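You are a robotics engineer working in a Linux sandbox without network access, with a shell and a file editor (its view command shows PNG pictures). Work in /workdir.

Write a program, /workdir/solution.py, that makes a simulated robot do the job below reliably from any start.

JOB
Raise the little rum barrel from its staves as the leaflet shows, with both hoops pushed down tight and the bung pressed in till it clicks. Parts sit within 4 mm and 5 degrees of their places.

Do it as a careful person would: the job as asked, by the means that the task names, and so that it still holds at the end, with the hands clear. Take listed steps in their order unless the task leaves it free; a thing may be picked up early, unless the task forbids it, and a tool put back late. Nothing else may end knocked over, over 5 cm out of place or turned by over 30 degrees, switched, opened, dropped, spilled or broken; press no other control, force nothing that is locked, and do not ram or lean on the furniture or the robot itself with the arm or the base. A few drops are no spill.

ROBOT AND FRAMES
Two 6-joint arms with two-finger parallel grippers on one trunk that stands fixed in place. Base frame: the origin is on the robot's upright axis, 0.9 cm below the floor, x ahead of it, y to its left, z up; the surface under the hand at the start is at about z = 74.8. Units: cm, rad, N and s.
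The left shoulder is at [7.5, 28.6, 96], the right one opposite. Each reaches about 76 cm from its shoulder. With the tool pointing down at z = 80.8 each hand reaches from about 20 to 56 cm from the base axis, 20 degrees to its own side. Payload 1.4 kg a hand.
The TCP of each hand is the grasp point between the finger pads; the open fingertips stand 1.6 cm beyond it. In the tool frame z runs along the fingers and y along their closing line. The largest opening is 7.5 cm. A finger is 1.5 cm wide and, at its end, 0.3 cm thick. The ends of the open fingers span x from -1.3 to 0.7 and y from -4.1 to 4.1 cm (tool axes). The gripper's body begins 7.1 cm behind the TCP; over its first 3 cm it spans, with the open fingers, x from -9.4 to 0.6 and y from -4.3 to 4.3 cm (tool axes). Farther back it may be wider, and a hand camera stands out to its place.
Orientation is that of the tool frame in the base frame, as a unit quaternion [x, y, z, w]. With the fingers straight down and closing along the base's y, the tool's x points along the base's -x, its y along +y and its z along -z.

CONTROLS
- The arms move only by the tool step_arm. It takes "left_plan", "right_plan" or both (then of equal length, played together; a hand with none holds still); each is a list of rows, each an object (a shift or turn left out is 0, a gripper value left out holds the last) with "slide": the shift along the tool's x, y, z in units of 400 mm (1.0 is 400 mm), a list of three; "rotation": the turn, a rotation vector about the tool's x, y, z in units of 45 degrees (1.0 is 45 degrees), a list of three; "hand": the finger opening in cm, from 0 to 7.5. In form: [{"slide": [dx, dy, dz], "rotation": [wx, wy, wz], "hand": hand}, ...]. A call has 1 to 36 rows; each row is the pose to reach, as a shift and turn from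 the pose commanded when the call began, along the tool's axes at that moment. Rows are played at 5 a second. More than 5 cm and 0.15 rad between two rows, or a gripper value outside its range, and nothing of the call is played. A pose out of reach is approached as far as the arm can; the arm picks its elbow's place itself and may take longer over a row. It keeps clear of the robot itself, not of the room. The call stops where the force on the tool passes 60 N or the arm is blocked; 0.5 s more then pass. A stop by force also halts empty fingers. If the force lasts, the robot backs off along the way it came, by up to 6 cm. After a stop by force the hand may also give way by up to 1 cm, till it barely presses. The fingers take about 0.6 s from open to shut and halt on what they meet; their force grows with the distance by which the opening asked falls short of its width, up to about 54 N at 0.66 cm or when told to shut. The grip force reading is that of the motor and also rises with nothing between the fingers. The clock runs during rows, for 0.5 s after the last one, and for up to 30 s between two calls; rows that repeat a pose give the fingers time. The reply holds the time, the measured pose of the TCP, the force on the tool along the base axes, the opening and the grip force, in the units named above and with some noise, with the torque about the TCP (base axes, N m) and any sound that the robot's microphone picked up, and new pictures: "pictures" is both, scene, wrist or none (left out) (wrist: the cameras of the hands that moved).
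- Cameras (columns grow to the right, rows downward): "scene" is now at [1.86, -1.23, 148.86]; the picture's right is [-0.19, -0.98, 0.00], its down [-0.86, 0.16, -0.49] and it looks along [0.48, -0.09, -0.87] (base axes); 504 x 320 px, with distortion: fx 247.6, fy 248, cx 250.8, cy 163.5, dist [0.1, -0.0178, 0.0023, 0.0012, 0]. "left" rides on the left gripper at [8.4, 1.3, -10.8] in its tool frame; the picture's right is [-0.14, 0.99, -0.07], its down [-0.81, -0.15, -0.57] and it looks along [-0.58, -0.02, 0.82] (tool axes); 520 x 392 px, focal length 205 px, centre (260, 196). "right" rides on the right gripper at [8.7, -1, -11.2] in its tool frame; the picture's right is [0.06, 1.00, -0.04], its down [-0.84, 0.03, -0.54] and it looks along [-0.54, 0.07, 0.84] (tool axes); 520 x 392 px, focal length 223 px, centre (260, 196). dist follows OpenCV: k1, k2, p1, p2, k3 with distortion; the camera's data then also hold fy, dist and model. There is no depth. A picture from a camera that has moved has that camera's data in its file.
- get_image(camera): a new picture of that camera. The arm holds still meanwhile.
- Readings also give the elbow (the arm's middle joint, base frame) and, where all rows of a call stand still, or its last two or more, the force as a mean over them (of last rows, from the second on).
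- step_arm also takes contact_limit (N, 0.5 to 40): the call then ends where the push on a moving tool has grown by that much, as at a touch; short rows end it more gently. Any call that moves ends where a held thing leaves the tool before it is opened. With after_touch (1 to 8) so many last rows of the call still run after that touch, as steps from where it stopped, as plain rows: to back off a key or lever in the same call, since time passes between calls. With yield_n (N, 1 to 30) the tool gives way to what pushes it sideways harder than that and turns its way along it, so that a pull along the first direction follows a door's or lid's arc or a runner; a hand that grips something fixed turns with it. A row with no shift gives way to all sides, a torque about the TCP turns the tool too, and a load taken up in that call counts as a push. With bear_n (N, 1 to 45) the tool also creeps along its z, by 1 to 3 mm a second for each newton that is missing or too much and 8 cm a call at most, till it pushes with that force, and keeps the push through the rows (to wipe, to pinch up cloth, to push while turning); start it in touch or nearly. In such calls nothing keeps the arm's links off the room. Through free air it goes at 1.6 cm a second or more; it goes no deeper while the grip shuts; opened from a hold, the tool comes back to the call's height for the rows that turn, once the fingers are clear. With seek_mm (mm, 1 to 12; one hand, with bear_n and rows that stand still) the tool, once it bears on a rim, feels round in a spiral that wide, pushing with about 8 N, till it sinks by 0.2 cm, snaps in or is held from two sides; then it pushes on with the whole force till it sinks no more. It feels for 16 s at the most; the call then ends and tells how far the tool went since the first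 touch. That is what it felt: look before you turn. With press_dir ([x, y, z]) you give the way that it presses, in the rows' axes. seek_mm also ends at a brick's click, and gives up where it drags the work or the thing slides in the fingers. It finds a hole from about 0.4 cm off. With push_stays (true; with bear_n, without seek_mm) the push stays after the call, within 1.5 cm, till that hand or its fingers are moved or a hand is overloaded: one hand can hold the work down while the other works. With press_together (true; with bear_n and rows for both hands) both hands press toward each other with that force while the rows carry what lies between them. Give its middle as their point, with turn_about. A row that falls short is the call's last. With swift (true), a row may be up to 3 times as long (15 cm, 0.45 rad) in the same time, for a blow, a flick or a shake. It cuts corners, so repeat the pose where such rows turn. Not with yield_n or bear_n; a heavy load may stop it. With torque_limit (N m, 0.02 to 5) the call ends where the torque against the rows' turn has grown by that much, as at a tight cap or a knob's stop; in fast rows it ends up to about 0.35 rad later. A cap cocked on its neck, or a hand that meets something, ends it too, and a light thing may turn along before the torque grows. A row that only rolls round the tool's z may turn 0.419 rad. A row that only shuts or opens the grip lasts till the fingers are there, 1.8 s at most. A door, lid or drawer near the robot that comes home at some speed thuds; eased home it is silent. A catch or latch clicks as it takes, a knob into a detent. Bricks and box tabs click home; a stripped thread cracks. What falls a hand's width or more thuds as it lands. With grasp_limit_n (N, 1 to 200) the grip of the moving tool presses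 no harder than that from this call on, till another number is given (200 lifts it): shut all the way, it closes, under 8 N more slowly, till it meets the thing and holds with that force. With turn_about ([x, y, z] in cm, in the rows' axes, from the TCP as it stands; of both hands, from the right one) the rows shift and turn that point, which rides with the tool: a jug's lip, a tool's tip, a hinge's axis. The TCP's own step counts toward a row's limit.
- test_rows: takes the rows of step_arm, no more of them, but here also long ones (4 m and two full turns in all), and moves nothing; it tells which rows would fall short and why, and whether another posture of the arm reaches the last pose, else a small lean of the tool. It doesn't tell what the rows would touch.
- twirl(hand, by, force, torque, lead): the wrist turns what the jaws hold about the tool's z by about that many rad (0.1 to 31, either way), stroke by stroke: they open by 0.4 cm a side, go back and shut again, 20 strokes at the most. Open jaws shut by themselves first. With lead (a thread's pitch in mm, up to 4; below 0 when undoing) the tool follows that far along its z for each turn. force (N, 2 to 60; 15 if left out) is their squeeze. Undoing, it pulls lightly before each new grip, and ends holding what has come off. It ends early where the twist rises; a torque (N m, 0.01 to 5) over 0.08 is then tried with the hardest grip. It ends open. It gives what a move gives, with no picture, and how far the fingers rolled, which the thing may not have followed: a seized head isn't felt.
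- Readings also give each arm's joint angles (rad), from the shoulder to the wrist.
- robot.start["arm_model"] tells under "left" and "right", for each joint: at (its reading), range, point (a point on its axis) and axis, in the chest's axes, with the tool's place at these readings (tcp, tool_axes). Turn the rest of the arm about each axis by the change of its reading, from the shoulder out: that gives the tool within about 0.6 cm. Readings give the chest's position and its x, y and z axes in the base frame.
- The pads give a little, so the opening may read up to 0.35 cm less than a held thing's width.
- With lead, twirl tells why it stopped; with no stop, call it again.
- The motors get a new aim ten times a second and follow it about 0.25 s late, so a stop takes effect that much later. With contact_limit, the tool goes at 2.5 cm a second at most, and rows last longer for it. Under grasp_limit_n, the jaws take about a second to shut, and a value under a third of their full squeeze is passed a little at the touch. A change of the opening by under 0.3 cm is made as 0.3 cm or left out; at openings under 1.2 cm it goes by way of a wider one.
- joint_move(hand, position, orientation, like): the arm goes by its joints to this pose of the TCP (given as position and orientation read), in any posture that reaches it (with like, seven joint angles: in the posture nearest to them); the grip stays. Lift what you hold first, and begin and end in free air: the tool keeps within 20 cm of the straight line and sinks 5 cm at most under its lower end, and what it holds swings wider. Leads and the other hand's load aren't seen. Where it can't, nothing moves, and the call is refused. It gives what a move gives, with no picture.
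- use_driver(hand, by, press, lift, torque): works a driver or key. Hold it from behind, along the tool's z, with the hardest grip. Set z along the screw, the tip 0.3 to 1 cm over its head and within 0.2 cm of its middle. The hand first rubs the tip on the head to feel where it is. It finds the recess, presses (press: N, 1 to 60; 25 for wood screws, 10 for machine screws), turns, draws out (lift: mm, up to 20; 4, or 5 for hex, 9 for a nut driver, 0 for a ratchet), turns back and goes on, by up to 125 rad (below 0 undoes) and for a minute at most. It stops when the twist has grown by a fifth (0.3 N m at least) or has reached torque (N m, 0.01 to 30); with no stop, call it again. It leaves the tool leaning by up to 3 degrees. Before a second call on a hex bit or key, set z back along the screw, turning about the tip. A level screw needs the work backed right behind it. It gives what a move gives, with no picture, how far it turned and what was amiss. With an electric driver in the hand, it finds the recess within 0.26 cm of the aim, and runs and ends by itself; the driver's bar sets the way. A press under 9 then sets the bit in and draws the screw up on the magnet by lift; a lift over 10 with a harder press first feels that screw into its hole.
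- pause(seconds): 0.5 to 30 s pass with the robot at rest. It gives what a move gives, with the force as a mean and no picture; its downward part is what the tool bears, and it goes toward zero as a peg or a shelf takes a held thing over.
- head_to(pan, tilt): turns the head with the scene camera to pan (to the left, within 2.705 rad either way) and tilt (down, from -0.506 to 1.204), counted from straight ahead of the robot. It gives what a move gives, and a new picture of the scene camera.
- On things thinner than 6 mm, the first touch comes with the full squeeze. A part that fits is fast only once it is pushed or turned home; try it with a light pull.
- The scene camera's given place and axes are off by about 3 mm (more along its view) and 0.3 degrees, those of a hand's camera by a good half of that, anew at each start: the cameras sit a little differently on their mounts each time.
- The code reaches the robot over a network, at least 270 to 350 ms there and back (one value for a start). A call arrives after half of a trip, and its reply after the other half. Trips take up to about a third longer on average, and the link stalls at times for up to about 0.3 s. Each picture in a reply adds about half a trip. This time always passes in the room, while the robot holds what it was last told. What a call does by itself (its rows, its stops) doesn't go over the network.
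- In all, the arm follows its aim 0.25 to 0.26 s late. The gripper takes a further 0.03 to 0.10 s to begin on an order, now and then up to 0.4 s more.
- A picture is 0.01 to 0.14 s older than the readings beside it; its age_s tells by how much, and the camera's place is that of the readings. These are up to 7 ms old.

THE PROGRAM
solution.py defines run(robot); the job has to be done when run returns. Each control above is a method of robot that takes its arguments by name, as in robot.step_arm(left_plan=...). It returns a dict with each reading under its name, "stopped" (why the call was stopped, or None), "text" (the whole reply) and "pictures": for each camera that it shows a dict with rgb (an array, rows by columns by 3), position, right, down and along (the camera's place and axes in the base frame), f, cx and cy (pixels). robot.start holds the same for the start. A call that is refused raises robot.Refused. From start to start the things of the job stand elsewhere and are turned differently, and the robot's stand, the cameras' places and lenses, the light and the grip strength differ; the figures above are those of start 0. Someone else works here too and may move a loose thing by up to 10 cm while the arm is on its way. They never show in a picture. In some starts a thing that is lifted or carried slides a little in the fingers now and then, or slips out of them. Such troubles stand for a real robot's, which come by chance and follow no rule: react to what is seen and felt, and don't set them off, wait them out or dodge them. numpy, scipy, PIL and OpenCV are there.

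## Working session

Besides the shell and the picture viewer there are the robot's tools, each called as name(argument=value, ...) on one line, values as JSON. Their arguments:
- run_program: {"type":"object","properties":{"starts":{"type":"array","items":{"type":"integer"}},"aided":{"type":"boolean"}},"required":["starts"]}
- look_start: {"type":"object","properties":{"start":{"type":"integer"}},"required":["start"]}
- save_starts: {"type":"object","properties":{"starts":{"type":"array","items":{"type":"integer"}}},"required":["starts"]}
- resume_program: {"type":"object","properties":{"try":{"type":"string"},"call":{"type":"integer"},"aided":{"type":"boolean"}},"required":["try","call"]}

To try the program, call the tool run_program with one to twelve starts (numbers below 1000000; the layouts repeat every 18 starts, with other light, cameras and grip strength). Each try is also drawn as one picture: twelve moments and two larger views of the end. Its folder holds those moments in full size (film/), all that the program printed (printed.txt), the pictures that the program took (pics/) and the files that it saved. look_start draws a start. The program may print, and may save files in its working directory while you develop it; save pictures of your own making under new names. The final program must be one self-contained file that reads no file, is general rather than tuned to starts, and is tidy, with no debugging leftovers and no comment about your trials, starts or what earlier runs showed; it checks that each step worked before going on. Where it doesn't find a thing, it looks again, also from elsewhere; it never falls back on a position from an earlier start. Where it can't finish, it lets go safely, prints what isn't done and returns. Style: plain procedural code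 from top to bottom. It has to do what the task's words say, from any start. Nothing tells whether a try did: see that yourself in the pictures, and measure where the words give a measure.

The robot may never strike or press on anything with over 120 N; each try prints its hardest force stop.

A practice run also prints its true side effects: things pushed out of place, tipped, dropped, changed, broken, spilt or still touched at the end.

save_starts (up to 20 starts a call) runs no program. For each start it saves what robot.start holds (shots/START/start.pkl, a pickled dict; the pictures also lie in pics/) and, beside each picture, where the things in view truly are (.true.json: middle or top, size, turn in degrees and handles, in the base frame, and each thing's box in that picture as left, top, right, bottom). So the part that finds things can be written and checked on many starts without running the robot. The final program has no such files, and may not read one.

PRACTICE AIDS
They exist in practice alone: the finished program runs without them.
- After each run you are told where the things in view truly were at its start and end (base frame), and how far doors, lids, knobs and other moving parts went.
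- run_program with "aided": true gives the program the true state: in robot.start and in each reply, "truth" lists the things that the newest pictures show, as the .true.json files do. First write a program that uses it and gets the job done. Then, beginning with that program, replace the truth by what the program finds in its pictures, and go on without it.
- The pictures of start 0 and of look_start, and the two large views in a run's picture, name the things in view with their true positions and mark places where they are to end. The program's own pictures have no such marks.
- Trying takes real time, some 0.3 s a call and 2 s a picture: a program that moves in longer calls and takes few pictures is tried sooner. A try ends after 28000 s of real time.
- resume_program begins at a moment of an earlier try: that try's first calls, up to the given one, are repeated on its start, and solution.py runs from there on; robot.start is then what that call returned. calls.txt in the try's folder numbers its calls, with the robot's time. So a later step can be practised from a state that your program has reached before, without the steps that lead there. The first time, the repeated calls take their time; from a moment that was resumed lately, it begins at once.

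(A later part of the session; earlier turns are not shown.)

```bash
cd /workdir && cat src/7_moving.py && cat dev/r3.py
```

```text
# ---------------------------------------------------------------- keeping clear of things

AIR = np.array([1.7, 1.6, 2.8, 1.8, 1.6])      # gaps kept on the way from place to place; the last is from the table's edge
PARKED = np.array([-0.45, -0.1, 1.6, 1.2, 1.57, 0])
DRAWN_IN = np.array([0.3, 0.25, 2.25, 0.95, 1.57, 0])
JOINT_WEIGHT = np.array([1.5, 1.5, 1.2, 0.8, 0.7, 0.5])
ROSETTE = np.sin(np.arange(1, 31) * np.pi / 6)[:, None] * spin(EZ, np.arange(30) * np.pi / 30)[:, :2, 0]
BALL_MARGIN = np.r_[np.tile(np.interp(FINGER_BALLS[:, 2], [-7, -1], [0.4, 0]), 2), [0.4] * len(PALM_BALLS), [1.0] * 10]


def hull(w, thing):
    """Points on a thing's skin and edges, with a berth around the tap."""
    shape = SHAPES[thing["kind"]]
    berth = (0.5 * (shape["paint"] == BRASS)[:, None] * shape["normal"])[shape["skin face"]]
    return apply(thing["T"], w["size"] * np.r_[shape["skin"] + berth, shape["edge"][shape["crease"]]])


def scene_for(w, hand, opening=None, without=(), alone=False):
    """What this arm has to keep clear of, and what it carries."""
    arm, other = w["arms"][hand], w["arms"][OTHER[hand]]
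    points = [hull(w, thing)[::4 if thing["kind"] == "leaflet" else 1]
              for thing in known(w, arm["held"], other["held"] if alone else None, *without)]
    points = np.concatenate(points + [np.zeros((1, 3))])
    scene = {"hand": hand, "opening": arm["opening"] if opening is None else opening, "load": np.zeros((0, 3)),
             "points": cKDTree(points, balanced_tree=False), "floor": w["table"], "misread": joint_errors(w, hand, DRAWN_IN),
             "other": None if alone else arm_balls(OTHER[hand], joints(w, OTHER[hand]), other["opening"])}
    return carrying(w, scene, arm["held"], arm["grip"]) if arm["held"] else scene


def carrying(w, scene, thing, in_hand):
    points = SHAPES[thing["kind"]]["edge"]
    return scene | {"load": apply(in_hand, w["size"] * points[np.linspace(0, len(points) - 1, 90).astype(int)])}


def body_gaps(points):
    """How far these points are from the room that the robot keeps for its own body: chest plate, mast and shoulders."""
    x, y, z = np.moveaxis(points, -1, 0)
    beyond = np.array([[x - 16, x - 10, np.hypot(x - 6, abs(y) - 30) - 5.5], [z - 88, abs(y) - 11, z - 100]]).clip(0)
    return np.hypot(*beyond).min(0)


def gaps_around(scene, q):
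    """For each posture: how far the arm is from the things and from all else, then the same for its load, up to 3 cm."""
    centres, radii = arm_balls(scene["hand"], q, scene["opening"])
    load = apply(tool_pose(scene["hand"], q), scene["load"])
    centres, radii = np.concatenate([centres, load], 1), np.r_[radii + BALL_MARGIN, np.zeros(load.shape[1])]
    things, rest = np.zeros(centres.shape[:2]), centres[..., 2] - scene["floor"]
    as_read = np.concatenate([arm_balls(scene["hand"], q - scene["misread"], 7.5)[0], load], 1)
    rest = np.minimum(rest, body_gaps(np.array([centres + 1.5 * EX, as_read])).min(0))
    for group, reach in ((radii < 1, 4), (radii >= 1, 9)):
        things[:, group] = scene["points"].query(centres[:, group], eps=0.03, distance_upper_bound=reach)[0]
    if scene["other"]:
        apart = cdist(centres.reshape(-1, 3), scene["other"][0]) - scene["other"][1]
        rest = np.minimum(rest, apart.min(1).reshape(rest.shape))
    return np.concatenate([part.min(-1, initial=3.0) for part in np.split(np.array([things, rest]) - radii, [len(BALL_MARGIN)], -1)]).T


def clearance(scene, q):
    q = np.reshape(q, (-1, 6))
    return np.concatenate([gaps_around(scene, q[first:first + 1000]).min(1) for first in range(0, len(q), 1000)])


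def joint_line(start, goal, step):
    return np.linspace(start, goal, int(norm((goal - start) * JOINT_WEIGHT) / step) + 2)


def tool_line(start, goal, step):
    change = difference(goal, start)
    shares = np.linspace(0, 1, int(max(norm(change[3:]), 15 * norm(change[:3])) / step) + 2)[1:]
    return np.array([nudged(start, share * change) for share in shares])


def plan_route(w, scene, start, goal):
    """Postures that lead from start to goal through free air, with any load kept over the table."""
    def air(q):
        inside = inside_table(w, apply(tool_pose(scene["hand"], q), scene["load"]).mean(1)) - 1 if len(scene["load"]) else np.full(len(q), 3.0)
        return np.c_[gaps_around(scene, q), inside]

    def passable(q):
        away = [end.min() + care * (end - end.min()) + 4 * norm((q - at) * JOINT_WEIGHT)[:, None] for end, at in zip(ends, (start, goal))]
        return (air(q) >= np.minimum(np.minimum(*away), 0.4 + care * (AIR - 0.4))).all(1)

    ends, trees = air(np.array([start, goal])) - 0.15, ([[start]], [[goal]])       # each entry of a tree is a route from that end
    for round_number in range(70):
        care = np.interp(round_number, [12, 60], [1, 0])
        tips = [np.array([route[-1] for route in tree]) for tree in trees]
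        apart = cdist(tips[0] * JOINT_WEIGHT, tips[1] * JOINT_WEIGHT)
        for _ in range(min(round_number * 3 + 1, 6)):
            a, b = np.unravel_index(np.argmin(apart + w["dice"].uniform(0, 9, (len(apart), 1)) + w["dice"].uniform(0, 9, len(apart.T))), apart.shape)
            if passable(joint_line(tips[0][a], tips[1][b], 0.04)).all():
                route, short = trees[0][a] + trees[1][b][::-1], [0]
                while short[-1] < len(route) - 1:
                    short.append(next(k for k in range(len(route) - 1, 0, -1)
                                      if k == short[-1] + 1 or passable(joint_line(route[short[-1]], route[k], 0.04)).all()))
                return [route[k] for k in short]
        for tree, tip in zip(trees, tips):
            aims = w["dice"].choice(tip, 30) + w["dice"].normal([0, -0.5, 0, 0, 0, 0], 1 / JOINT_WEIGHT, (30, 6)) * w["dice"].uniform(0.05, 0.7, (30, 1))
            aims = aims.clip(JOINT_LOW + 0.15, JOINT_HIGH - 0.15)
            nearest = cdist(aims * JOINT_WEIGHT, tip * JOINT_WEIGHT).argmin(1)
            step = (aims - tip[nearest]) / np.maximum(norm((aims - tip[nearest]) * JOINT_WEIGHT) / 0.4, 1)[:, None]
            lines = tip[nearest] + np.linspace(0.1, 1, 10)[:, None, None] * step
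            free = passable(lines.reshape(-1, 6)).reshape(10, -1).cumprod(0).sum(0)
            tree.extend([tree[nearest[k]] + [lines[free[k] - 2, k]] for k in np.flatnonzero(free > 1)])
    raise RuntimeError("no free way for the %s arm" % scene["hand"])


def postures(w, hand, poses):
    """True joint angles for these tool poses, and how far the motors then are from their stops."""
    q = joints_for(hand, poses)
    made_up = q - joints_for(hand, shift(*-root_shift(w, hand)) @ poses)
    read = q - w["arms"][hand]["errors"][:6] - made_up / np.maximum(abs(made_up).max(-1, keepdims=True) / MOST_MADE_UP, 1)
    return q, np.minimum(joint_room(read), joint_room(q + [0, 0, 0.1, 0, 0, 0]))


# ---------------------------------------------------------------- moving and looking

def play_rows(w, hand, commands, opening=None, **manner):
    arm = w["arms"][hand]
    rows = [{"slide": (step[:3, 3] / 40).tolist(), "rotation": (Rotation.from_matrix(step[:3, :3]).as_rotvec() / EIGHTH).tolist()}
            for step in inverse(arm["command"]) @ commands]
    if opening is not None:
        rows[0]["hand"] = float(np.clip(opening, 0, 7.5))
    reply = w["robot"].step_arm(**{hand + "_plan": rows}, **manner)
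    note_readings(w, reply)
    DEV['cmd'] = commands[-1]; dev_reply(w, hand, reply)  # DEV
    short = "out of reach" in reply["text"]
    arm.update(command=commands[-1], adrift=arm["adrift"] or short)
    if reply["stopped"] or short and not (arm["push"].any() or set_command(w, hand, commands[-1])):
        arm.update(command=read_pose(reply, hand), adrift=True, push=0 * EZ)
        set_command(w, hand, arm["command"])
        check_hold(w, hand)
        raise RuntimeError("the %s arm was stopped: %s" % (hand, reply["stopped"] or "out of reach"))


def strain(w, hand, q, push):
    """How far the soft joints' commands have to lead them, to push so with the fingertips, or with a held thing that they also bear."""
    arm, T = w["arms"][hand], tool_pose(hand, q)
    if arm["held"]:
        return (push + WEIGHTS[arm["held"]["kind"]] * EZ) @ jacobian(hand, q, (T @ arm["grip"])[:3, 3])[3:] / STIFFNESS
    return push @ jacobian(hand, q, apply(T, FINGERTIP * EZ))[3:] / STIFFNESS


def follow(w, hand, path, opening=None, push=0 * EZ):
    """Goes through these true postures, leading each joint by what friction, load and push hold back."""
    arm = w["arms"][hand]
    at, way, lead, commands = arm["read"], arm["way"], np.zeros(6), [arm["command"]]
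    errors = joint_errors(w, hand, at)
    for q, arm["push"] in zip(path, np.linspace(arm["push"] * push.any(), push, len(path) + 1)[1:]):
        errors = joint_errors(w, hand, q - joint_errors(w, hand, q - errors, way), way)
        way, lead = np.clip(way + (q - errors - at) / 0.003, -1, 1), np.clip(lead + 2.5 * (q - errors - at), -LAG, LAG)
        at = q - errors
        motors = np.clip(at + lead + strain(w, hand, q, arm["push"]), JOINT_LOW - 0.02, JOINT_HIGH + 0.02)
        commands.extend(tool_line(commands[-1], tool_pose(hand, motors), 2.1))
    arm["aim"] = at  # DEV
    for first in range(1, len(commands), 36):
        play_rows(w, hand, commands[first:first + 36], opening)


def glide(w, hand, *poses, step=0.7, push=0 * EZ):
    """Moves the tool along straight lines through these poses."""
    line = np.concatenate([tool_line(a, b, step) for a, b in zip((tool(w, hand),) + poses, poses)])
    path, room = postures(w, hand, np.repeat(line, 1 + push.any() * 4 // len(line), 0))
    if room.min() < -0.05:
        raise RuntimeError("out of the %s arm's reach" % hand)
    follow(w, hand, path, push=push)


def bear(w, hand, push, *poses):
    """Pushes with this force while the tool passes over these poses, at whatever height it has got to."""
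    sunk = tool(w, hand)[2, 3] - poses[0][2, 3]
    glide(w, hand, *shift(0, 0, sunk) @ poses, step=0.3, push=push)


def push_down(w, hand, T, force, sway=0.0):
    """Pushes down at this pose, and rocks sideways with this share of the force. What would take too long a lead of the joints,
    the robot's own pressing adds, along the way in which the soft arm has to be led for a straight push."""
    arm, q = w["arms"][hand], joints(w, hand)
    give, at_tool = strain(w, hand, q, -np.eye(3)) - strain(w, hand, q, 0 * EZ), jacobian(hand, q, T[:3, 3])[3:]
    led = min(force, 0.24 / abs(give[2]).max(), (13 - 5 * sway) / norm(at_tool @ give[2]))
    if not arm["adrift"] or not arm["push"].any():
        bear(w, hand, -led * EZ, T)
    aim, motors = arm["command"], joints_for(hand, arm["command"])
    rows = tool_pose(hand, np.clip(motors + sway * led * ROSETTE @ give[:2], JOINT_LOW - 0.02, JOINT_HIGH + 0.02))
    if force > led + 2 or arm["adrift"]:
        way, arm["adrift"] = unit(np.linalg.solve(at_tool @ np.linalg.inv(jacobian(hand, motors, aim[:3, 3]))[:, 3:], at_tool @ give[2])), True
        say("  creep", way)  # DEV
        play_rows(w, hand, rows, bear_n=float(np.clip(-way[2] * force, 1, 45)), push_stays=True, press_dir=(way @ aim[:3, :3]).tolist())
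    elif sway:
        play_rows(w, hand, rows)


def ease_off(w, hand):
    """Ends a push, with the tool staying where it is."""
    w["arms"][hand]["push"] = 0 * EZ
    if not set_command(w, hand, tool_pose(hand, w["arms"][hand]["read"])):
        glide(w, hand, tool(w, hand))


def travel(w, hand, goal, opening=None):
    """Takes the arm to a posture through free air."""
    arm = w["arms"][hand]
    scene = scene_for(w, hand, max(opening or 0, arm["opening"]))
    route = plan_route(w, scene, joints(w, hand), goal)
    path = np.concatenate([joint_line(a, b, 0.075) for a, b in zip(route, route[1:])])
    arm["trim"] = np.zeros(3)
    follow(w, hand, path, opening)
    if abs(arm["read"] - joints_for(hand, arm["command"])).max() > 0.12:
        ease_off(w, hand)
        raise RuntimeError("the %s arm was held up on its way" % hand)
    set_command(w, hand, arm["command"])
    check_hold(w, hand)


def set_command(w, hand, T):
    """Gives the arm an absolute aim, from which later rows are counted."""
    try:
        reply = w["robot"].joint_move(hand=hand, position=T[:3, 3].tolist(),
                                      orientation=Rotation.from_matrix(T[:3, :3]).as_quat().tolist())
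    except w["robot"].Refused as refusal:
        print("refused", refusal)  # DEV
        return False
    note_readings(w, reply)
    w["arms"][hand].update(command=read_pose(reply, hand) if reply["stopped"] else T, adrift=bool(reply["stopped"]))
    return not reply["stopped"]


def set_fingers(w, hand, opening):
    play_rows(w, hand, [w["arms"][hand]["command"]] * 2, opening)


def check_hold(w, hand):
    arm = w["arms"][hand]
    if arm["held"] and arm["opening"] < min(arm["width"] / 4, 0.3):
        thing, arm["held"] = arm["held"], None
        lose(thing)
        raise RuntimeError("the %s slipped out of the %s hand" % (thing["kind"], hand))


def picture(w, hand):
    reply = w["robot"].get_image(camera=hand)
    note_readings(w, reply)
    return new_view(w, hand, reply["pictures"][hand]) | {"call": DEV["n"]}  # DEV
    return new_view(w, hand, reply["pictures"][hand])


def look(w, *hands, reaches=(8, 4, 2)):
    """Takes pictures with these hands and corrects all beliefs by them."""
    views = [picture(w, hand) for hand in hands]
    for thing in known(w):
        forget(w, thing["terms"], np.repeat([0.015, 0.12] if holder(w, thing) else [0.002, 0.02], 3), 1.0)
    fit_world(w, views, reaches, PLAY / 4, 42)
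    dev_look(w, views)  # DEV
    return views


def viewpoints(w, hand, point, distances, slopes):
    """Postures in which this hand's camera has the point in the free part of its picture, and the cameras' poses."""
    bearing, slope, distance, roll, aside = grid(np.arange(0, 6.2, 0.35), slopes, distances, np.arange(0, 6.2, 0.4), [-0.35, 0, 0.35])
    cameras = (shift(*point) @ spin(EZ, bearing) @ spin(EY, np.pi / 2 + slope) @ shift(0, 0, -distance) @ spin(EZ, roll)
               @ spin(EY, aside) @ spin(EX, -0.33))
    q, room = postures(w, hand, cameras @ inverse(mount(w, hand)))
    return q[room > 0.08], cameras[room > 0.08]


def first_clear(w, scene, q, cost, air):
    """The cheapest of these postures that has so much air around it."""
    order = np.argsort(cost)[:1500]
    for first in range(0, len(order), 50):
        clear = clearance(scene, q[order[first:first + 50]]) >= air
        if clear.any():
            return q[order[first + clear.argmax()]]
    return None


def watch(w, hand, point, working, facing=0 * EX):
    """Takes this hand to where its camera sees the point while the other arm is in the working postures."""
    centres, radii = arm_balls(OTHER[hand], working, 4)
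    centres, radii = centres[:, radii > 1].reshape(-1, 3), np.tile(radii[radii > 1], len(working))
    q, cameras = viewpoints(w, hand, point, (20, 24, 29, 35), (0.35, 0.6, 0.85))
    sight = cameras[:, :3, 3] - point
    hidden = sum((cdist(point + share * sight, centres) < radii + 1).any(1) for share in (0.3, 0.45, 0.6, 0.8))
    alike = abs(unit(sight) @ unit((tool_pose(OTHER[hand], working[-1]) @ mount(w, OTHER[hand]))[:3, 3] - point))
    cost = norm(sight) / 12 + 2 * hidden + alike - 0.8 * unit(sight) @ facing + 0.15 * norm((q - joints(w, hand)) * JOINT_WEIGHT)
    scene = scene_for(w, hand)
    scene["other"] = (np.r_[scene["other"][0], centres, [point]], np.r_[scene["other"][1], radii + 2, 7])
    best = first_clear(w, scene, q, cost, 2.5)
    travel(w, hand, PARKED if best is None else best)
def run(robot):
    global the, BARREL_TOP
    w = dev_world(robot); DEV['bench'] = True
    try:
        get_bearings(w)
        head, foot = the(w, 'head'), the(w, 'foot')
        places = free_places(w, head, np.array([0., 0.]))
        far = lambda T: min(abs(norm(T[:2, 3] - arm_root(h)[:2]) - 40) for h in HANDS) + 0.3 * abs(T[1, 3] + 5)
        say('head', head['T'][:3, 3], far(head['T']), np.array(sorted(far(T) for T in places))[:5])
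        real_the = the
        the = lambda w, kind: real_the(w, 'head' if kind == 'foot' else kind)
        SEAT_HEIGHTS['bung'] -= SEAT_HEIGHTS['head']; SEAT_HEIGHTS['head'] = 0; BARREL_TOP = 2.0
        any(attempt(w, insert_bung) for _ in range(2)); dev_bung(w, 'right')
        for _ in range(3):
            if not w['clicked']:
                attempt(w, drive_bung); dev_bung(w, 'right'); off_seat(w, the(w, 'bung'))
        snap(w, 'end')
    except Exception:
        say(traceback.format_exc())
```

```bash
cd /workdir && for s in 76 92 94 102 83 86 99 98; do echo "=== $s"; grep -E "TRUE|drive|creep|TROUBLE|refused|click|^head| head " runs/047_start$s/log.txt | cut -c1-200 | tail -32; done; grep -n "def dev_bung" -A14 dev/hooks.py
```

```text
=== 76
117     look lr foot 93/511 oak  90/63 stav 92/119 bung 87/77 head 94/153
120     look lr foot 94/488 oak  87/63 stav 95/107 bung 82/66 head 93/145
123     look lr foot 94/484 oak  88/63 stav 95/107 bung 84/66 head 94/144
126     look lr foot 93/487 oak  89/63 stav 95/107 bung 82/68 head 94/145
129 TRUE [-0.1 -0.1  2.2] 4 [28.7  9.4 75. ] 0
131 TRUE [-0.1 -0.1  2.1] 4 [28.7  9.4 75. ] 0
132   creep [-0.3  -0.51 -0.8 ]
134 TRUE [-0.1  0.   2. ] 4 [28.7  9.4 75. ] 0
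134   creep [-0.3  -0.51 -0.8 ]
136 TRUE [-0.1  0.   2. ] 4 [28.7  9.4 75. ] 0
136   creep [-0.3  -0.51 -0.8 ]
138 TRUE [-0.1  0.   1.7] 5 [28.7  9.4 75. ] 0
138   creep [-0.3  -0.51 -0.8 ]
140 TRUE [-0.1  0.   1.6] 7 [28.7  9.4 75. ] 0
140   creep [-0.31 -0.52 -0.8 ]
142 TRUE [-0.1  0.   1.5] 8 [28.7  9.4 75. ] 0
142   creep [-0.29 -0.49 -0.82]
144 TRUE [-0.1  0.   1.5] 9 [28.7  9.4 75. ] 0
144   creep [-0.29 -0.48 -0.83]
146 TRUE [-0.1 -0.1  1.5] 10 [28.7  9.5 75. ] 0
146   creep [-0.29 -0.48 -0.83]
148 TRUE [-0.1 -0.1  1.6] 10 [28.7  9.5 75. ] 0
151 TROUBLE the right arm was stopped: out of reach 6 ['attempt', 'drive_bung', 'let_go', 'glide', 'follow', 'play_rows']
152 TRUE [-0.1 -0.1  1.7] 9 [32.2 15.8 75. ] 0
152 drive [(np.float64(0.309643785747754), 'left', np.int64(64)), (np.float64(inf), 'right', np.int64(0))] [-0.15 -0.19 -0.97]
155 TROUBLE the right arm was stopped: out of reach 7 ['attempt', 'drive_bung', 'take_posts', 'park', 'travel', 'follow', 'play_rows']
156 TRUE [-0.2 -0.1  1.7] 8 [32.3 15.8 75. ] 0
156 drive [(np.float64(0.309643785747754), 'left', np.int64(64)), (np.float64(inf), 'right', np.int64(0))] [-0.15 -0.19 -0.97]
165     look lr foot 89/469 bung 12/48 head 4/149 tap  92/81 stav 96/99
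165 TROUBLE the head is not where it was thought to be 5 ['attempt', 'drive_bung', 'take_posts', 'confirm', 'give_up_on']
166 TRUE [-0.2 -0.1  1.7] 8 [32.3 15.8 75. ] 0
    attempt(w, drive_bung); dev_bung(w, 'right'); off_seat(w, the(w, 'bung'))
=== 92
38     look lllllllllrrrrrrrrr oak  84/552 foot 85/2444 head 91/865 tap  81/885 bung 97/202
38 head [37.38  0.29 74.06] 4.80 [14.93 15.07 15.19 15.85 15.92]
41     look r oak  90/76 bung 88/40 foot 83/118 head 91/63 tap  92/100
45     look lr foot 82/118 head 94/151 oak  91/73 tap  93/111 bung 94/82
48     look lr foot 82/84 head 92/130 oak  91/73 tap  87/83 bung 93/84
51     look lr foot 80/49 head 93/119 oak  91/74 tap  88/82 bung 96/84
56     look r oak  89/67 foot 79/121 head 90/95 tap  88/99
60     look lr *bung 92/41 foot 77/127 head 89/160 tap  89/99 oak  90/131
71     look lr *bung 85/34 oak  91/170 foot 81/220 tap  92/123 head 92/163
74     look lr *bung 90/34 oak  93/170 foot 80/218 tap  91/122 head 91/147
80     look lr *bung 75/36 oak  93/170 foot 80/210 tap  91/122 head 92/138
91     look lr oak  90/169 foot 79/233 tap  92/130 bung 77/77 head 92/150
92 TRUE [ 0.1 -0.1  2.4] 1 [37.4  0.4 74.8] 0
92 drive [(np.float64(0.2088697557672089), 'left', np.int64(361)), (np.float64(0.25031456951092285), 'right', np.int64(97))] [-0.16 -0.17 -0.97]
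100     look lr foot 77/151 tap  91/114 bung 84/83 head 89/143 oak  93/123
103     look lr foot 76/146 tap  92/108 bung 88/77 head 90/136 oak  93/102
106     look lr foot 70/147 tap  92/104 bung 83/64 head 90/128 oak  95/89
109     look lr foot 73/144 tap  93/105 bung 89/61 head 90/129 oak  95/89
112     look lr foot 74/140 tap  91/104 bung 88/65 head 90/129 oak  95/92
115 TRUE [ 0.1 -0.1  2.3] 2 [37.4  0.4 74.8] 0
117 TRUE [0.1 0.  2.3] 2 [37.4  0.4 74.8] 0
119 TRUE [0.  0.  1.8] 2 [37.4  0.4 74.8] 0
121 TRUE [0.  0.  1.7] 1 [37.4  0.4 74.8] 0
123 TRUE [0.  0.  1.7] 0 [37.4  0.4 74.8] 0
125 TRUE [0.1 0.  1.6] 1 [37.4  0.4 74.8] 0
127 TRUE [0.1 0.  1.6] 1 [37.4  0.4 74.8] 0
129 TRUE [0.  0.  1.2] 0 [37.4  0.4 74.8] 0
134     look lr foot 70/158 tap  91/113 bung 92/60 head 78/119 oak  91/115
135 TRUE [0.  0.  1.2] 0 [37.3  0.5 74.8] 0
=== 94
38     look lllllllllrrrrrrrrr foot 88/2767 head 95/502 tap  85/496 oak  87/450 stav 83/1239
38 head [28.77  9.25 74.06] 9.65 [1.62 1.83 1.91 1.93 2.12]
70     look lr *bung 81/25 tap  78/63 stav 72/141 foot 85/351 head 94/159
73     look lr *bung 87/32 tap  82/72 stav 71/139 foot 86/325 head 90/141
76     look lr *bung 78/31 tap  82/69 stav 70/132 foot 84/334 head 91/147
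79     look lr *bung 83/32 tap  79/64 stav 71/128 foot 85/325 head 91/132
82     look lr *bung 70/31 tap  78/63 stav 71/128 foot 84/325 head 89/129
85     look lr *bung 71/29 tap  78/60 stav 70/128 foot 85/330 head 93/137
88     look lr *bung 70/31 tap  78/61 stav 70/127 foot 85/324 head 91/127
91     look lr *bung 65/30 tap  79/62 stav 70/127 foot 84/320 head 91/125
94     look lr *bung 59/31 tap  80/58 stav 69/125 foot 83/322 head 89/126
97     look lr *bung 53/28 tap  81/56 stav 70/123 foot 84/323 head 91/126
100     look lr *bung 52/21 tap  82/54 stav 71/123 foot 84/324 head 92/121
103     look lr tap  81/55 stav 72/124 foot 86/305 head 93/106 oak  92/54
108     look lr tap  79/60 stav 70/136 foot 84/341 bung 74/64 head 91/130
109 TRUE [0.  0.  1.7] 2 [28.7  9.4 75. ] 0
109 drive [(np.float64(0.22702427926052013), 'left', np.int64(174)), (np.float64(0.29826434315439265), 'right', np.int64(482))] [-0.16 -0.18 -0.97]
118     look lr foot 79/379 bung 82/66 tap  71/27 head 93/147 stav 88/84
121     look lr foot 79/333 bung 81/66 head 93/138 stav 88/78 oak  89/61
124     look lr foot 78/313 bung 86/61 head 91/130 stav 88/72 oak  88/60
127     look lr foot 80/317 bung 85/63 head 90/134 stav 88/75 oak  87/58
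130     look lr foot 79/319 bung 87/65 head 91/131 stav 88/74 oak  88/60
133 TRUE [0.  0.  1.7] 1 [28.6  9.5 75. ] 0
135 TRUE [0.  0.  1.7] 1 [28.6  9.5 75. ] 0
137 TRUE [0.  0.  1.7] 1 [28.6  9.5 75. ] 0
139 TRUE [0.  0.  1.7] 1 [28.6  9.5 75. ] 0
141 TRUE [0.  0.  1.6] 1 [28.6  9.5 75. ] 0
143 TRUE [0.  0.  1.6] 1 [28.6  9.5 75. ] 0
145 TRUE [0.  0.  1.5] 1 [28.6  9.5 75. ] 0
147 TRUE [0.  0.  1.2] 0 [28.6  9.5 75. ] 0
152     look lr foot 79/402 bung 86/66 tap  74/45 head 89/141 stav 88/81
153 TRUE [0.  0.  1.2] 0 [28.6  9.5 75. ] 0
=== 102
38     look lllllllllrrrrrrrrr head 95/759 foot 90/2743 oak  93/697 oak  89/486 stav 85/1135
38 head [33.96 -1.51 74.93] 1.13 [0.72 0.84 0.86 0.99 1.46]
46     look lr head 85/59 foot 86/38 oak  95/89 stav 86/130 bung 91/79
49     look lr head 86/59 foot 88/37 oak  95/89 stav 91/120 bung 94/73
52     look lr head 87/59 foot 88/37 oak  94/89 stav 91/109 bung 86/54
55     look lr head 87/59 foot 88/37 oak  94/90 stav 91/111 bung 88/54
102 TROUBLE the bung did not find its hole 2 ['attempt', 'insert_bung']
133     look lr *bung 78/25 stav 89/27 foot 84/113 oak  85/33 head 93/131
136     look lr stav 89/24 foot 84/113 oak  87/29 head 92/122 oak  94/116
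139     look lr stav 89/28 foot 85/113 oak  87/32 head 92/130 oak  94/115
142     look lr stav 90/25 foot 83/113 oak  88/35 head 95/126 oak  92/110
148 TRUE [0.  0.  1.8] 1 [34.  -1.9 76. ] 0
148 drive [(np.float64(0.23867883188053468), 'left', np.int64(394)), (np.float64(0.2650370636330097), 'right', np.int64(174))] [ 0.19  0.14 -0.97]
156     look lr bung 77/56 oak  94/161 head 92/148 foot 92/405 stav 92/100
159     look lr bung 74/48 oak  93/162 head 91/140 foot 94/386 stav 93/89
162     look lr bung 79/39 oak  93/161 head 91/126 foot 94/373 stav 92/73
165 TRUE [0.  0.  1.8] 1 [33.9 -1.8 76. ] 0
167 TRUE [0.  0.  1.8] 0 [33.9 -1.8 76. ] 0
169 TRUE [0.  0.  1.7] 0 [33.9 -1.8 76. ] 0
171 TRUE [0.  0.  1.7] 0 [33.9 -1.8 76. ] 0
173 TRUE [0.  0.  1.6] 0 [33.9 -1.8 76. ] 0
175 TRUE [0.1 0.  1.6] 0 [33.9 -1.8 76. ] 0
177 TRUE [0.  0.  1.5] 0 [33.9 -1.8 76. ] 0
179 TRUE [0.  0.  1.2] 0 [33.9 -1.8 76. ] 0
184     look lr oak  94/166 bung 85/62 head 90/141 foot 94/389 stav 92/101
185 TRUE [0.  0.  1.2] 0 [33.9 -1.8 76. ] 0
=== 83
38     look lllllllllrrrrrrrrr tap  85/405 foot 84/2681 oak  93/558 head 92/666 stav 92/771
38 head [32.13 -4.78 74.26] 3.57 [ 1.84  1.91  2.19  2.6  19.81]
109 TRUE [0.  0.  1.8] 1 [32.3 -5.  75.5] 0
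109 drive [(np.float64(0.24660228378705484), 'left', np.int64(207)), (np.float64(0.20869999019672308), 'right', np.int64(493))] [-0.16  0.17 -0.97]
118     look lr tap  79/115 oak  92/30 foot 83/389 bung 76/65 head 94/148
121     look lr tap  80/108 oak  83/27 foot 83/395 bung 85/63 head 93/136
124     look lr tap  81/100 oak  88/26 foot 82/370 bung 77/62 head 91/127
127     look lr tap  81/100 oak  88/25 foot 82/370 bung 82/63 head 91/126
130 TRUE [0.1 0.  1.8] 1 [32.2 -5.1 75.5] 0
132 TRUE [0.1 0.  1.8] 1 [32.2 -5.1 75.5] 0
134 TRUE [0.1 0.  1.8] 1 [32.2 -5.1 75.5] 0
136 TRUE [0.1 0.  1.7] 1 [32.2 -5.1 75.5] 0
138 TRUE [0.1 0.  1.6] 1 [32.2 -5.1 75.5] 0
140 TRUE [0.  0.  1.6] 1 [32.2 -5.1 75.5] 0
142 TRUE [0.  0.  1.2] 0 [32.2 -5.1 75.5] 0
147     look lr tap  85/111 oak  89/26 foot 81/391 bung 78/66 head 93/141
148 TRUE [0.  0.  1.2] 0 [32.2 -5.1 75.5] 0
=== 86
38     look lllllllllrrrrrrrrr oak  85/490 head 93/542 oak  85/738 oak  93/539 foot 88/1868
38 head [31.23 -0.74 74.51] 1.51 [12.98 13.09 13.6  14.59 14.72]
45     look lr head 93/94 oak  96/165 bung 90/82 stav 93/110 bung 94/90
48     look lr head 93/47 oak  94/159 bung 88/84 stav 90/96 bung 92/49
51     look lr head 92/28 foot 90/185 oak  95/157 bung 85/84 stav 96/88
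54     look lr head 90/33 foot 89/187 oak  94/158 bung 85/84 stav 96/88
59     look r bung 90/26 oak  94/66 stav 94/86 head 88/32
63     look lr *bung 85/44 head 90/40 oak  93/188 stav 94/153 bung 91/69
71     look lr *bung 91/42 oak  95/41 head 91/158 oak  88/138 tap  81/59
74     look lr *bung 80/41 oak  94/36 head 86/134 oak  90/133 tap  85/78
77     look lr *bung 87/40 oak  94/35 head 89/122 oak  89/131 tap  85/78
80     look lr *bung 84/41 oak  94/36 head 89/119 oak  89/132 tap  86/78
83     look lr *bung 80/40 oak  94/38 head 88/123 oak  89/130 tap  86/78
86     look lr *bung 73/40 oak  94/37 head 91/116 oak  89/129 tap  86/78
89     look lr *bung 75/36 oak  94/37 head 91/116 oak  90/129 tap  85/78
92     look lr *bung 70/34 oak  94/36 head 88/115 oak  90/127 tap  85/76
95     look lr *bung 69/30 oak  94/36 head 86/113 oak  90/127 tap  86/78
100     look lr oak  94/42 bung 80/79 head 90/126 oak  89/135 tap  84/79
101 TRUE [-0.1 -0.1  2.6] 2 [31.2 -1.2 75.6] 0
101 drive [(np.float64(0.27253879880854576), 'left', np.int64(152)), (np.float64(0.25533730850342673), 'right', np.int64(427))] [ 0.18 -0.15 -0.97]
118 TRUE [-0.1 -0.1  2.5] 1 [31.2 -1.2 75.6] 0
120 TRUE [-0.1 -0.1  2.4] 1 [31.2 -1.2 75.6] 0
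122 TRUE [-0.1 -0.1  2.3] 1 [31.2 -1.2 75.6] 0
124 TRUE [0.  0.  1.9] 1 [31.2 -1.2 75.6] 0
126 TRUE [0.  0.  1.8] 2 [31.2 -1.2 75.6] 0
128 TRUE [0.  0.  1.8] 1 [31.2 -1.2 75.6] 0
130 TRUE [0.  0.  1.7] 2 [31.2 -1.2 75.6] 0
132 TRUE [0.  0.  1.3] 0 [31.2 -1.2 75.6] 0
138 TRUE [0.  0.  1.3] 0 [31.2 -1.2 75.6] 0
=== 99
48     look lr head 92/132 foot 86/193 bung 92/78 oak  93/173 stav 91/128
51     look lr head 92/113 foot 87/167 bung 91/58 oak  94/168 stav 92/126
54     look lr head 93/107 foot 88/168 bung 92/61 oak  92/166 oak  80/117
59     look l head 91/56 foot 86/241 oak  94/81 stav 96/110
63     look lr *bung 77/36 head 92/145 foot 87/241 oak  95/208 stav 96/142
71     look lr *bung 85/30 head 90/180 oak  96/59 foot 87/332 tap  71/96
74     look lr *bung 85/27 head 88/175 oak  91/53 foot 89/306 tap  85/95
77     look lr *bung 81/27 head 92/156 oak  91/53 foot 89/300 tap  89/94
80     look lr *bung 69/28 head 93/149 oak  91/52 foot 89/298 tap  87/94
83     look lr *bung 84/27 head 92/150 oak  91/53 foot 90/301 tap  87/94
86     look lr *bung 62/25 head 92/138 oak  91/53 foot 90/293 tap  87/94
89     look lr *bung 62/28 head 92/141 oak  91/53 foot 90/295 tap  87/94
92     look lr head 92/139 oak  88/52 foot 90/293 tap  89/94 stav 95/53
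95     look lr head 93/138 oak  89/50 foot 89/297 tap  89/94 stav 95/50
98     look lr head 92/136 oak  90/50 foot 90/292 tap  89/94 stav 95/51
103     look lr bung 81/76 oak  96/63 head 92/154 foot 90/307 tap  71/97
104 TRUE [-0.1  0.1  2.3] 7 [34.1 11.  75.9] 0
104 drive [(np.float64(0.25951372685585095), 'left', np.int64(383)), (np.float64(0.3382476077185677), 'right', np.int64(119))] [ 0.13  0.2  -0.97]
112     look lr bung 74/84 oak  92/30 head 94/168 foot 86/371 stav 89/57
115     look lr bung 72/78 oak  92/30 head 93/167 foot 88/359 stav 93/49
118     look lr bung 70/60 oak  92/30 head 93/161 foot 90/337 stav 94/42
121     look lr bung 68/57 oak  92/29 head 93/165 foot 90/342 stav 94/41
124     look lr bung 68/62 oak  93/31 head 92/163 foot 89/334 stav 94/42
127 TRUE [0.  0.  2.2] 1 [34.1 11.  75.9] 0
129 TRUE [0.  0.  2.1] 1 [34.1 11.  75.9] 0
131 TRUE [0. 0. 2.] 1 [34.1 11.  75.9] 0
133 TRUE [0.  0.  1.7] 2 [34.1 11.  75.9] 0
135 TRUE [0.  0.  1.6] 1 [34.1 11.  75.9] 0
137 TRUE [0.  0.  1.6] 2 [34.1 11.  75.9] 0
139 TRUE [0.  0.  1.2] 0 [34.1 11.  75.9] 0
144     look lr oak  91/37 bung 86/62 head 94/143 foot 85/335 stav 87/44
145 TRUE [0.  0.  1.2] 0 [34.1 11.  75.9] 0
=== 98
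38     look lllllllllrrrrrrrrr foot 82/2948 oak  97/532 head 94/720 oak  87/704 oak  87/817
38 head [33.73  3.01 74.87] 3.71 [10.45 10.54 11.24 11.57 11.89]
61 TROUBLE the right hand missed its grip on the bung 8 ['attempt', 'insert_bung', 'bring', 'fetch', 'pick_up', 'take', 'close_on', 'give_up_on']
61 TROUBLE 'NoneType' object is not subscriptable 8 ['attempt', 'insert_bung', 'bring', 'fetch', 'pick_up', 'burden', 'skin', 'apply']
62 TRUE [36.8 -8.8  0.4] 10 [34.   3.3 75.7] 0
  File "solution.py", line 2472, in drive_bung
62 TROUBLE matmul: Input operand 1 does not have enough dimensions (has 0, gufunc core with signature (n?,k),(k,m?)->(n?,m?) requires 1) 2 ['attempt', 'drive_bung']
63 TRUE [36.8 -8.8  0.4] 10 [34.   3.3 75.7] 0
    attempt(w, drive_bung); dev_bung(w, 'right'); off_seat(w, the(w, 'bung'))
69:def dev_bung(w, hand):
70-    if not DEV.get('bench'): return
71-    w['robot'].get_image(camera=OTHER[hand])
72-    T = {t['name']: t for t in DEV['truth']}
73-    if 'barrel bung' in T and 'barrel head' in T:
74-        b, h = T['barrel bung'], T['barrel head']
75-        say('TRUE', np.array(b['centre']) - h['centre'], b['tilt'], h['centre'], h['tilt'])
```

```bash
cd /workdir && sed -n 300,325p src/9_job.py
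```

```text
def on_the_way_down(w, kind, height, T):
    """Poses, level, tilted or cocked and turned as this one, of a part between its place on the barrel and this height above it."""
    foot = the(w, "foot")["T"]
    stage, bearing = grid(np.arange(6), np.arange(0, 6.2, 1.05))
    rise = height * np.array([0, 0.25, 0.5, 0.75, 1, 0.25])[stage]
    tilt = np.where(stage < 5, np.minimum(rise, height - rise) / 6, 0.28)
    poses = foot @ seat_of(w, kind, rise, bearing) @ spin(EY, tilt) @ spin(EZ, yaw_of(inverse(foot) @ T) - bearing)
    return poses[(tilt > 0) | (bearing == 0)]


def find_on_barrel(w, thing):
    """Finds a part that may have sunk or tilted on its way down to its place."""
    relocate(w, thing, [thing["T"], *on_the_way_down(w, thing["kind"], off_seat(w, thing)[0], thing["T"])], *HANDS)
    confirm(w, thing, 0.45 if thing["kind"] in HOOPS else 0.35)


def plan_press(w, thing, pressed, berth):
    """The hand and its pose, in the foot's frame, for pressing a part where it stands high, away from the sides just pressed.
    Near the staves' tops the fingers keep further out by the berth. On the bung they stand as square as they can."""
    foot, (radius, height) = the(w, "foot")["T"], w["size"] * np.array(PRESSED_AT[thing["kind"]])
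    bearing, lean, slant, yaw = grid(np.arange(0, 6.2, 0.26), [-0.1, 0, 0.1, 0.2], np.arange(-0.45, 0.5, 0.15), np.arange(-0.9, 1, 0.3))
    out = spin(EZ, bearing)[:, :3, 0]
    now = inverse(foot) @ thing["T"]
    spots = now[:3, 3] + height * now[:3, 2] + radius * (out - np.outer(out @ now[:3, 2], now[:3, 2]))
    spots += out * np.interp(w["size"] * BARREL_TOP - spots[:, 2:], [0.8, 2.3], [berth, 0])
    tools = shift(*spots.T) @ spin(EZ, bearing) @ spin(EY, np.pi + lean) @ spin(EX, slant) @ spin(EZ, yaw) @ shift(0, 0, -FINGERTIP)
```

```bash
cd /workdir && grep -E "TRUE|drive|TROUBLE|off seat" runs/047_start76/log.txt | cut -c1-200 | head -22; sed -n 120,152p runs/047_start76/calls.txt | cut -c1-250; sed -n 283,299p src/9_job.py
```

```text
94   off seat bung 1.07 [-0.17 -0.08] [0.12 0.05] 0.58
94   off seat bung 1.07 [-0.17 -0.08] [0.12 0.05] 0.58
97   off seat bung 0.98 [-0.1  -0.05] [0.28 0.19] 0.75
100   off seat bung 0.91 [-0.1  0. ] [-0.07 -0.16] 0.58
103   off seat bung 1.05 [-0.11  0.14] [-0.03 -0.52] 0.58
106 TRUE [-0.1 -0.1  2.3] 3 [28.7  9.4 75. ] 0
106 drive [(np.float64(0.23280473599687518), 'left', np.int64(31)), (np.float64(0.20283413259929522), 'right', np.int64(350))] [ 0.21 -0.11 -0.97]
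129 TRUE [-0.1 -0.1  2.2] 4 [28.7  9.4 75. ] 0
131 TRUE [-0.1 -0.1  2.1] 4 [28.7  9.4 75. ] 0
134 TRUE [-0.1  0.   2. ] 4 [28.7  9.4 75. ] 0
136 TRUE [-0.1  0.   2. ] 4 [28.7  9.4 75. ] 0
138 TRUE [-0.1  0.   1.7] 5 [28.7  9.4 75. ] 0
140 TRUE [-0.1  0.   1.6] 7 [28.7  9.4 75. ] 0
142 TRUE [-0.1  0.   1.5] 8 [28.7  9.4 75. ] 0
144 TRUE [-0.1  0.   1.5] 9 [28.7  9.4 75. ] 0
146 TRUE [-0.1 -0.1  1.5] 10 [28.7  9.5 75. ] 0
148 TRUE [-0.1 -0.1  1.6] 10 [28.7  9.5 75. ] 0
151 TROUBLE the right arm was stopped: out of reach 6 ['attempt', 'drive_bung', 'let_go', 'glide', 'follow', 'play_rows']
152 TRUE [-0.1 -0.1  1.7] 9 [32.2 15.8 75. ] 0
152   off seat bung -0.75 [1.76 3.16] [-16.48 -24.35] 0.83
152 drive [(np.float64(0.309643785747754), 'left', np.int64(64)), (np.float64(inf), 'right', np.int64(0))] [-0.15 -0.19 -0.97]
155 TROUBLE the right arm was stopped: out of reach 7 ['attempt', 'drive_bung', 'take_posts', 'park', 'travel', 'follow', 'play_rows']
120 195.4 s get_image
121 196.6 s step_arm
122 196.9 s get_image
123 197.4 s get_image
124 198.6 s step_arm
125 198.9 s get_image
126 199.4 s get_image
127 201.1 s step_arm
128 203.1 s step_arm
129 203.4 s get_image
130 205.3 s step_arm
131 205.6 s get_image
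132 207.4 s step_arm
133 208.4 s step_arm
134 208.7 s get_image
135 209.9 s step_arm
136 210.2 s get_image
137 211.3 s step_arm
138 211.6 s get_image
139 218.6 s step_arm
140 218.9 s get_image
141 225.8 s step_arm
142 226.1 s get_image
143 233.1 s step_arm
144 233.4 s get_image
145 240.3 s step_arm
146 240.6 s get_image
147 247.6 s step_arm
148 247.9 s get_image
149 249.6 s step_arm
150 250.9 s step_arm
151 253.2 s step_arm
152 254.0 s get_image
    note_seats(w)
    if thing["seat"] != slot:
        raise RuntimeError("the %s does not stand in its slot" % thing["kind"])


def seat_of(w, kind, rise=0.0, yaw=0.0):
    """In the foot's frame: a hoop, the head or the bung in its place, or so far above it."""
    return shift(0, 0, w["size"] * SEAT_HEIGHTS[kind] + rise) @ spin(EZ, yaw)


def off_seat(w, thing):
    """How far a hoop, the head or the bung is above its place, how far beside it, and how much it is tilted."""
    T = inverse(the(w, "foot")["T"] @ seat_of(w, thing["kind"])) @ thing["T"]
    say("  off seat", thing["kind"], T[2, 3], T[:2, 3], np.degrees(T[:2, 2]), thing["support"])  # DEV
    return T[2, 3], norm(T[:2, 3]), norm(T[:2, 2])
```

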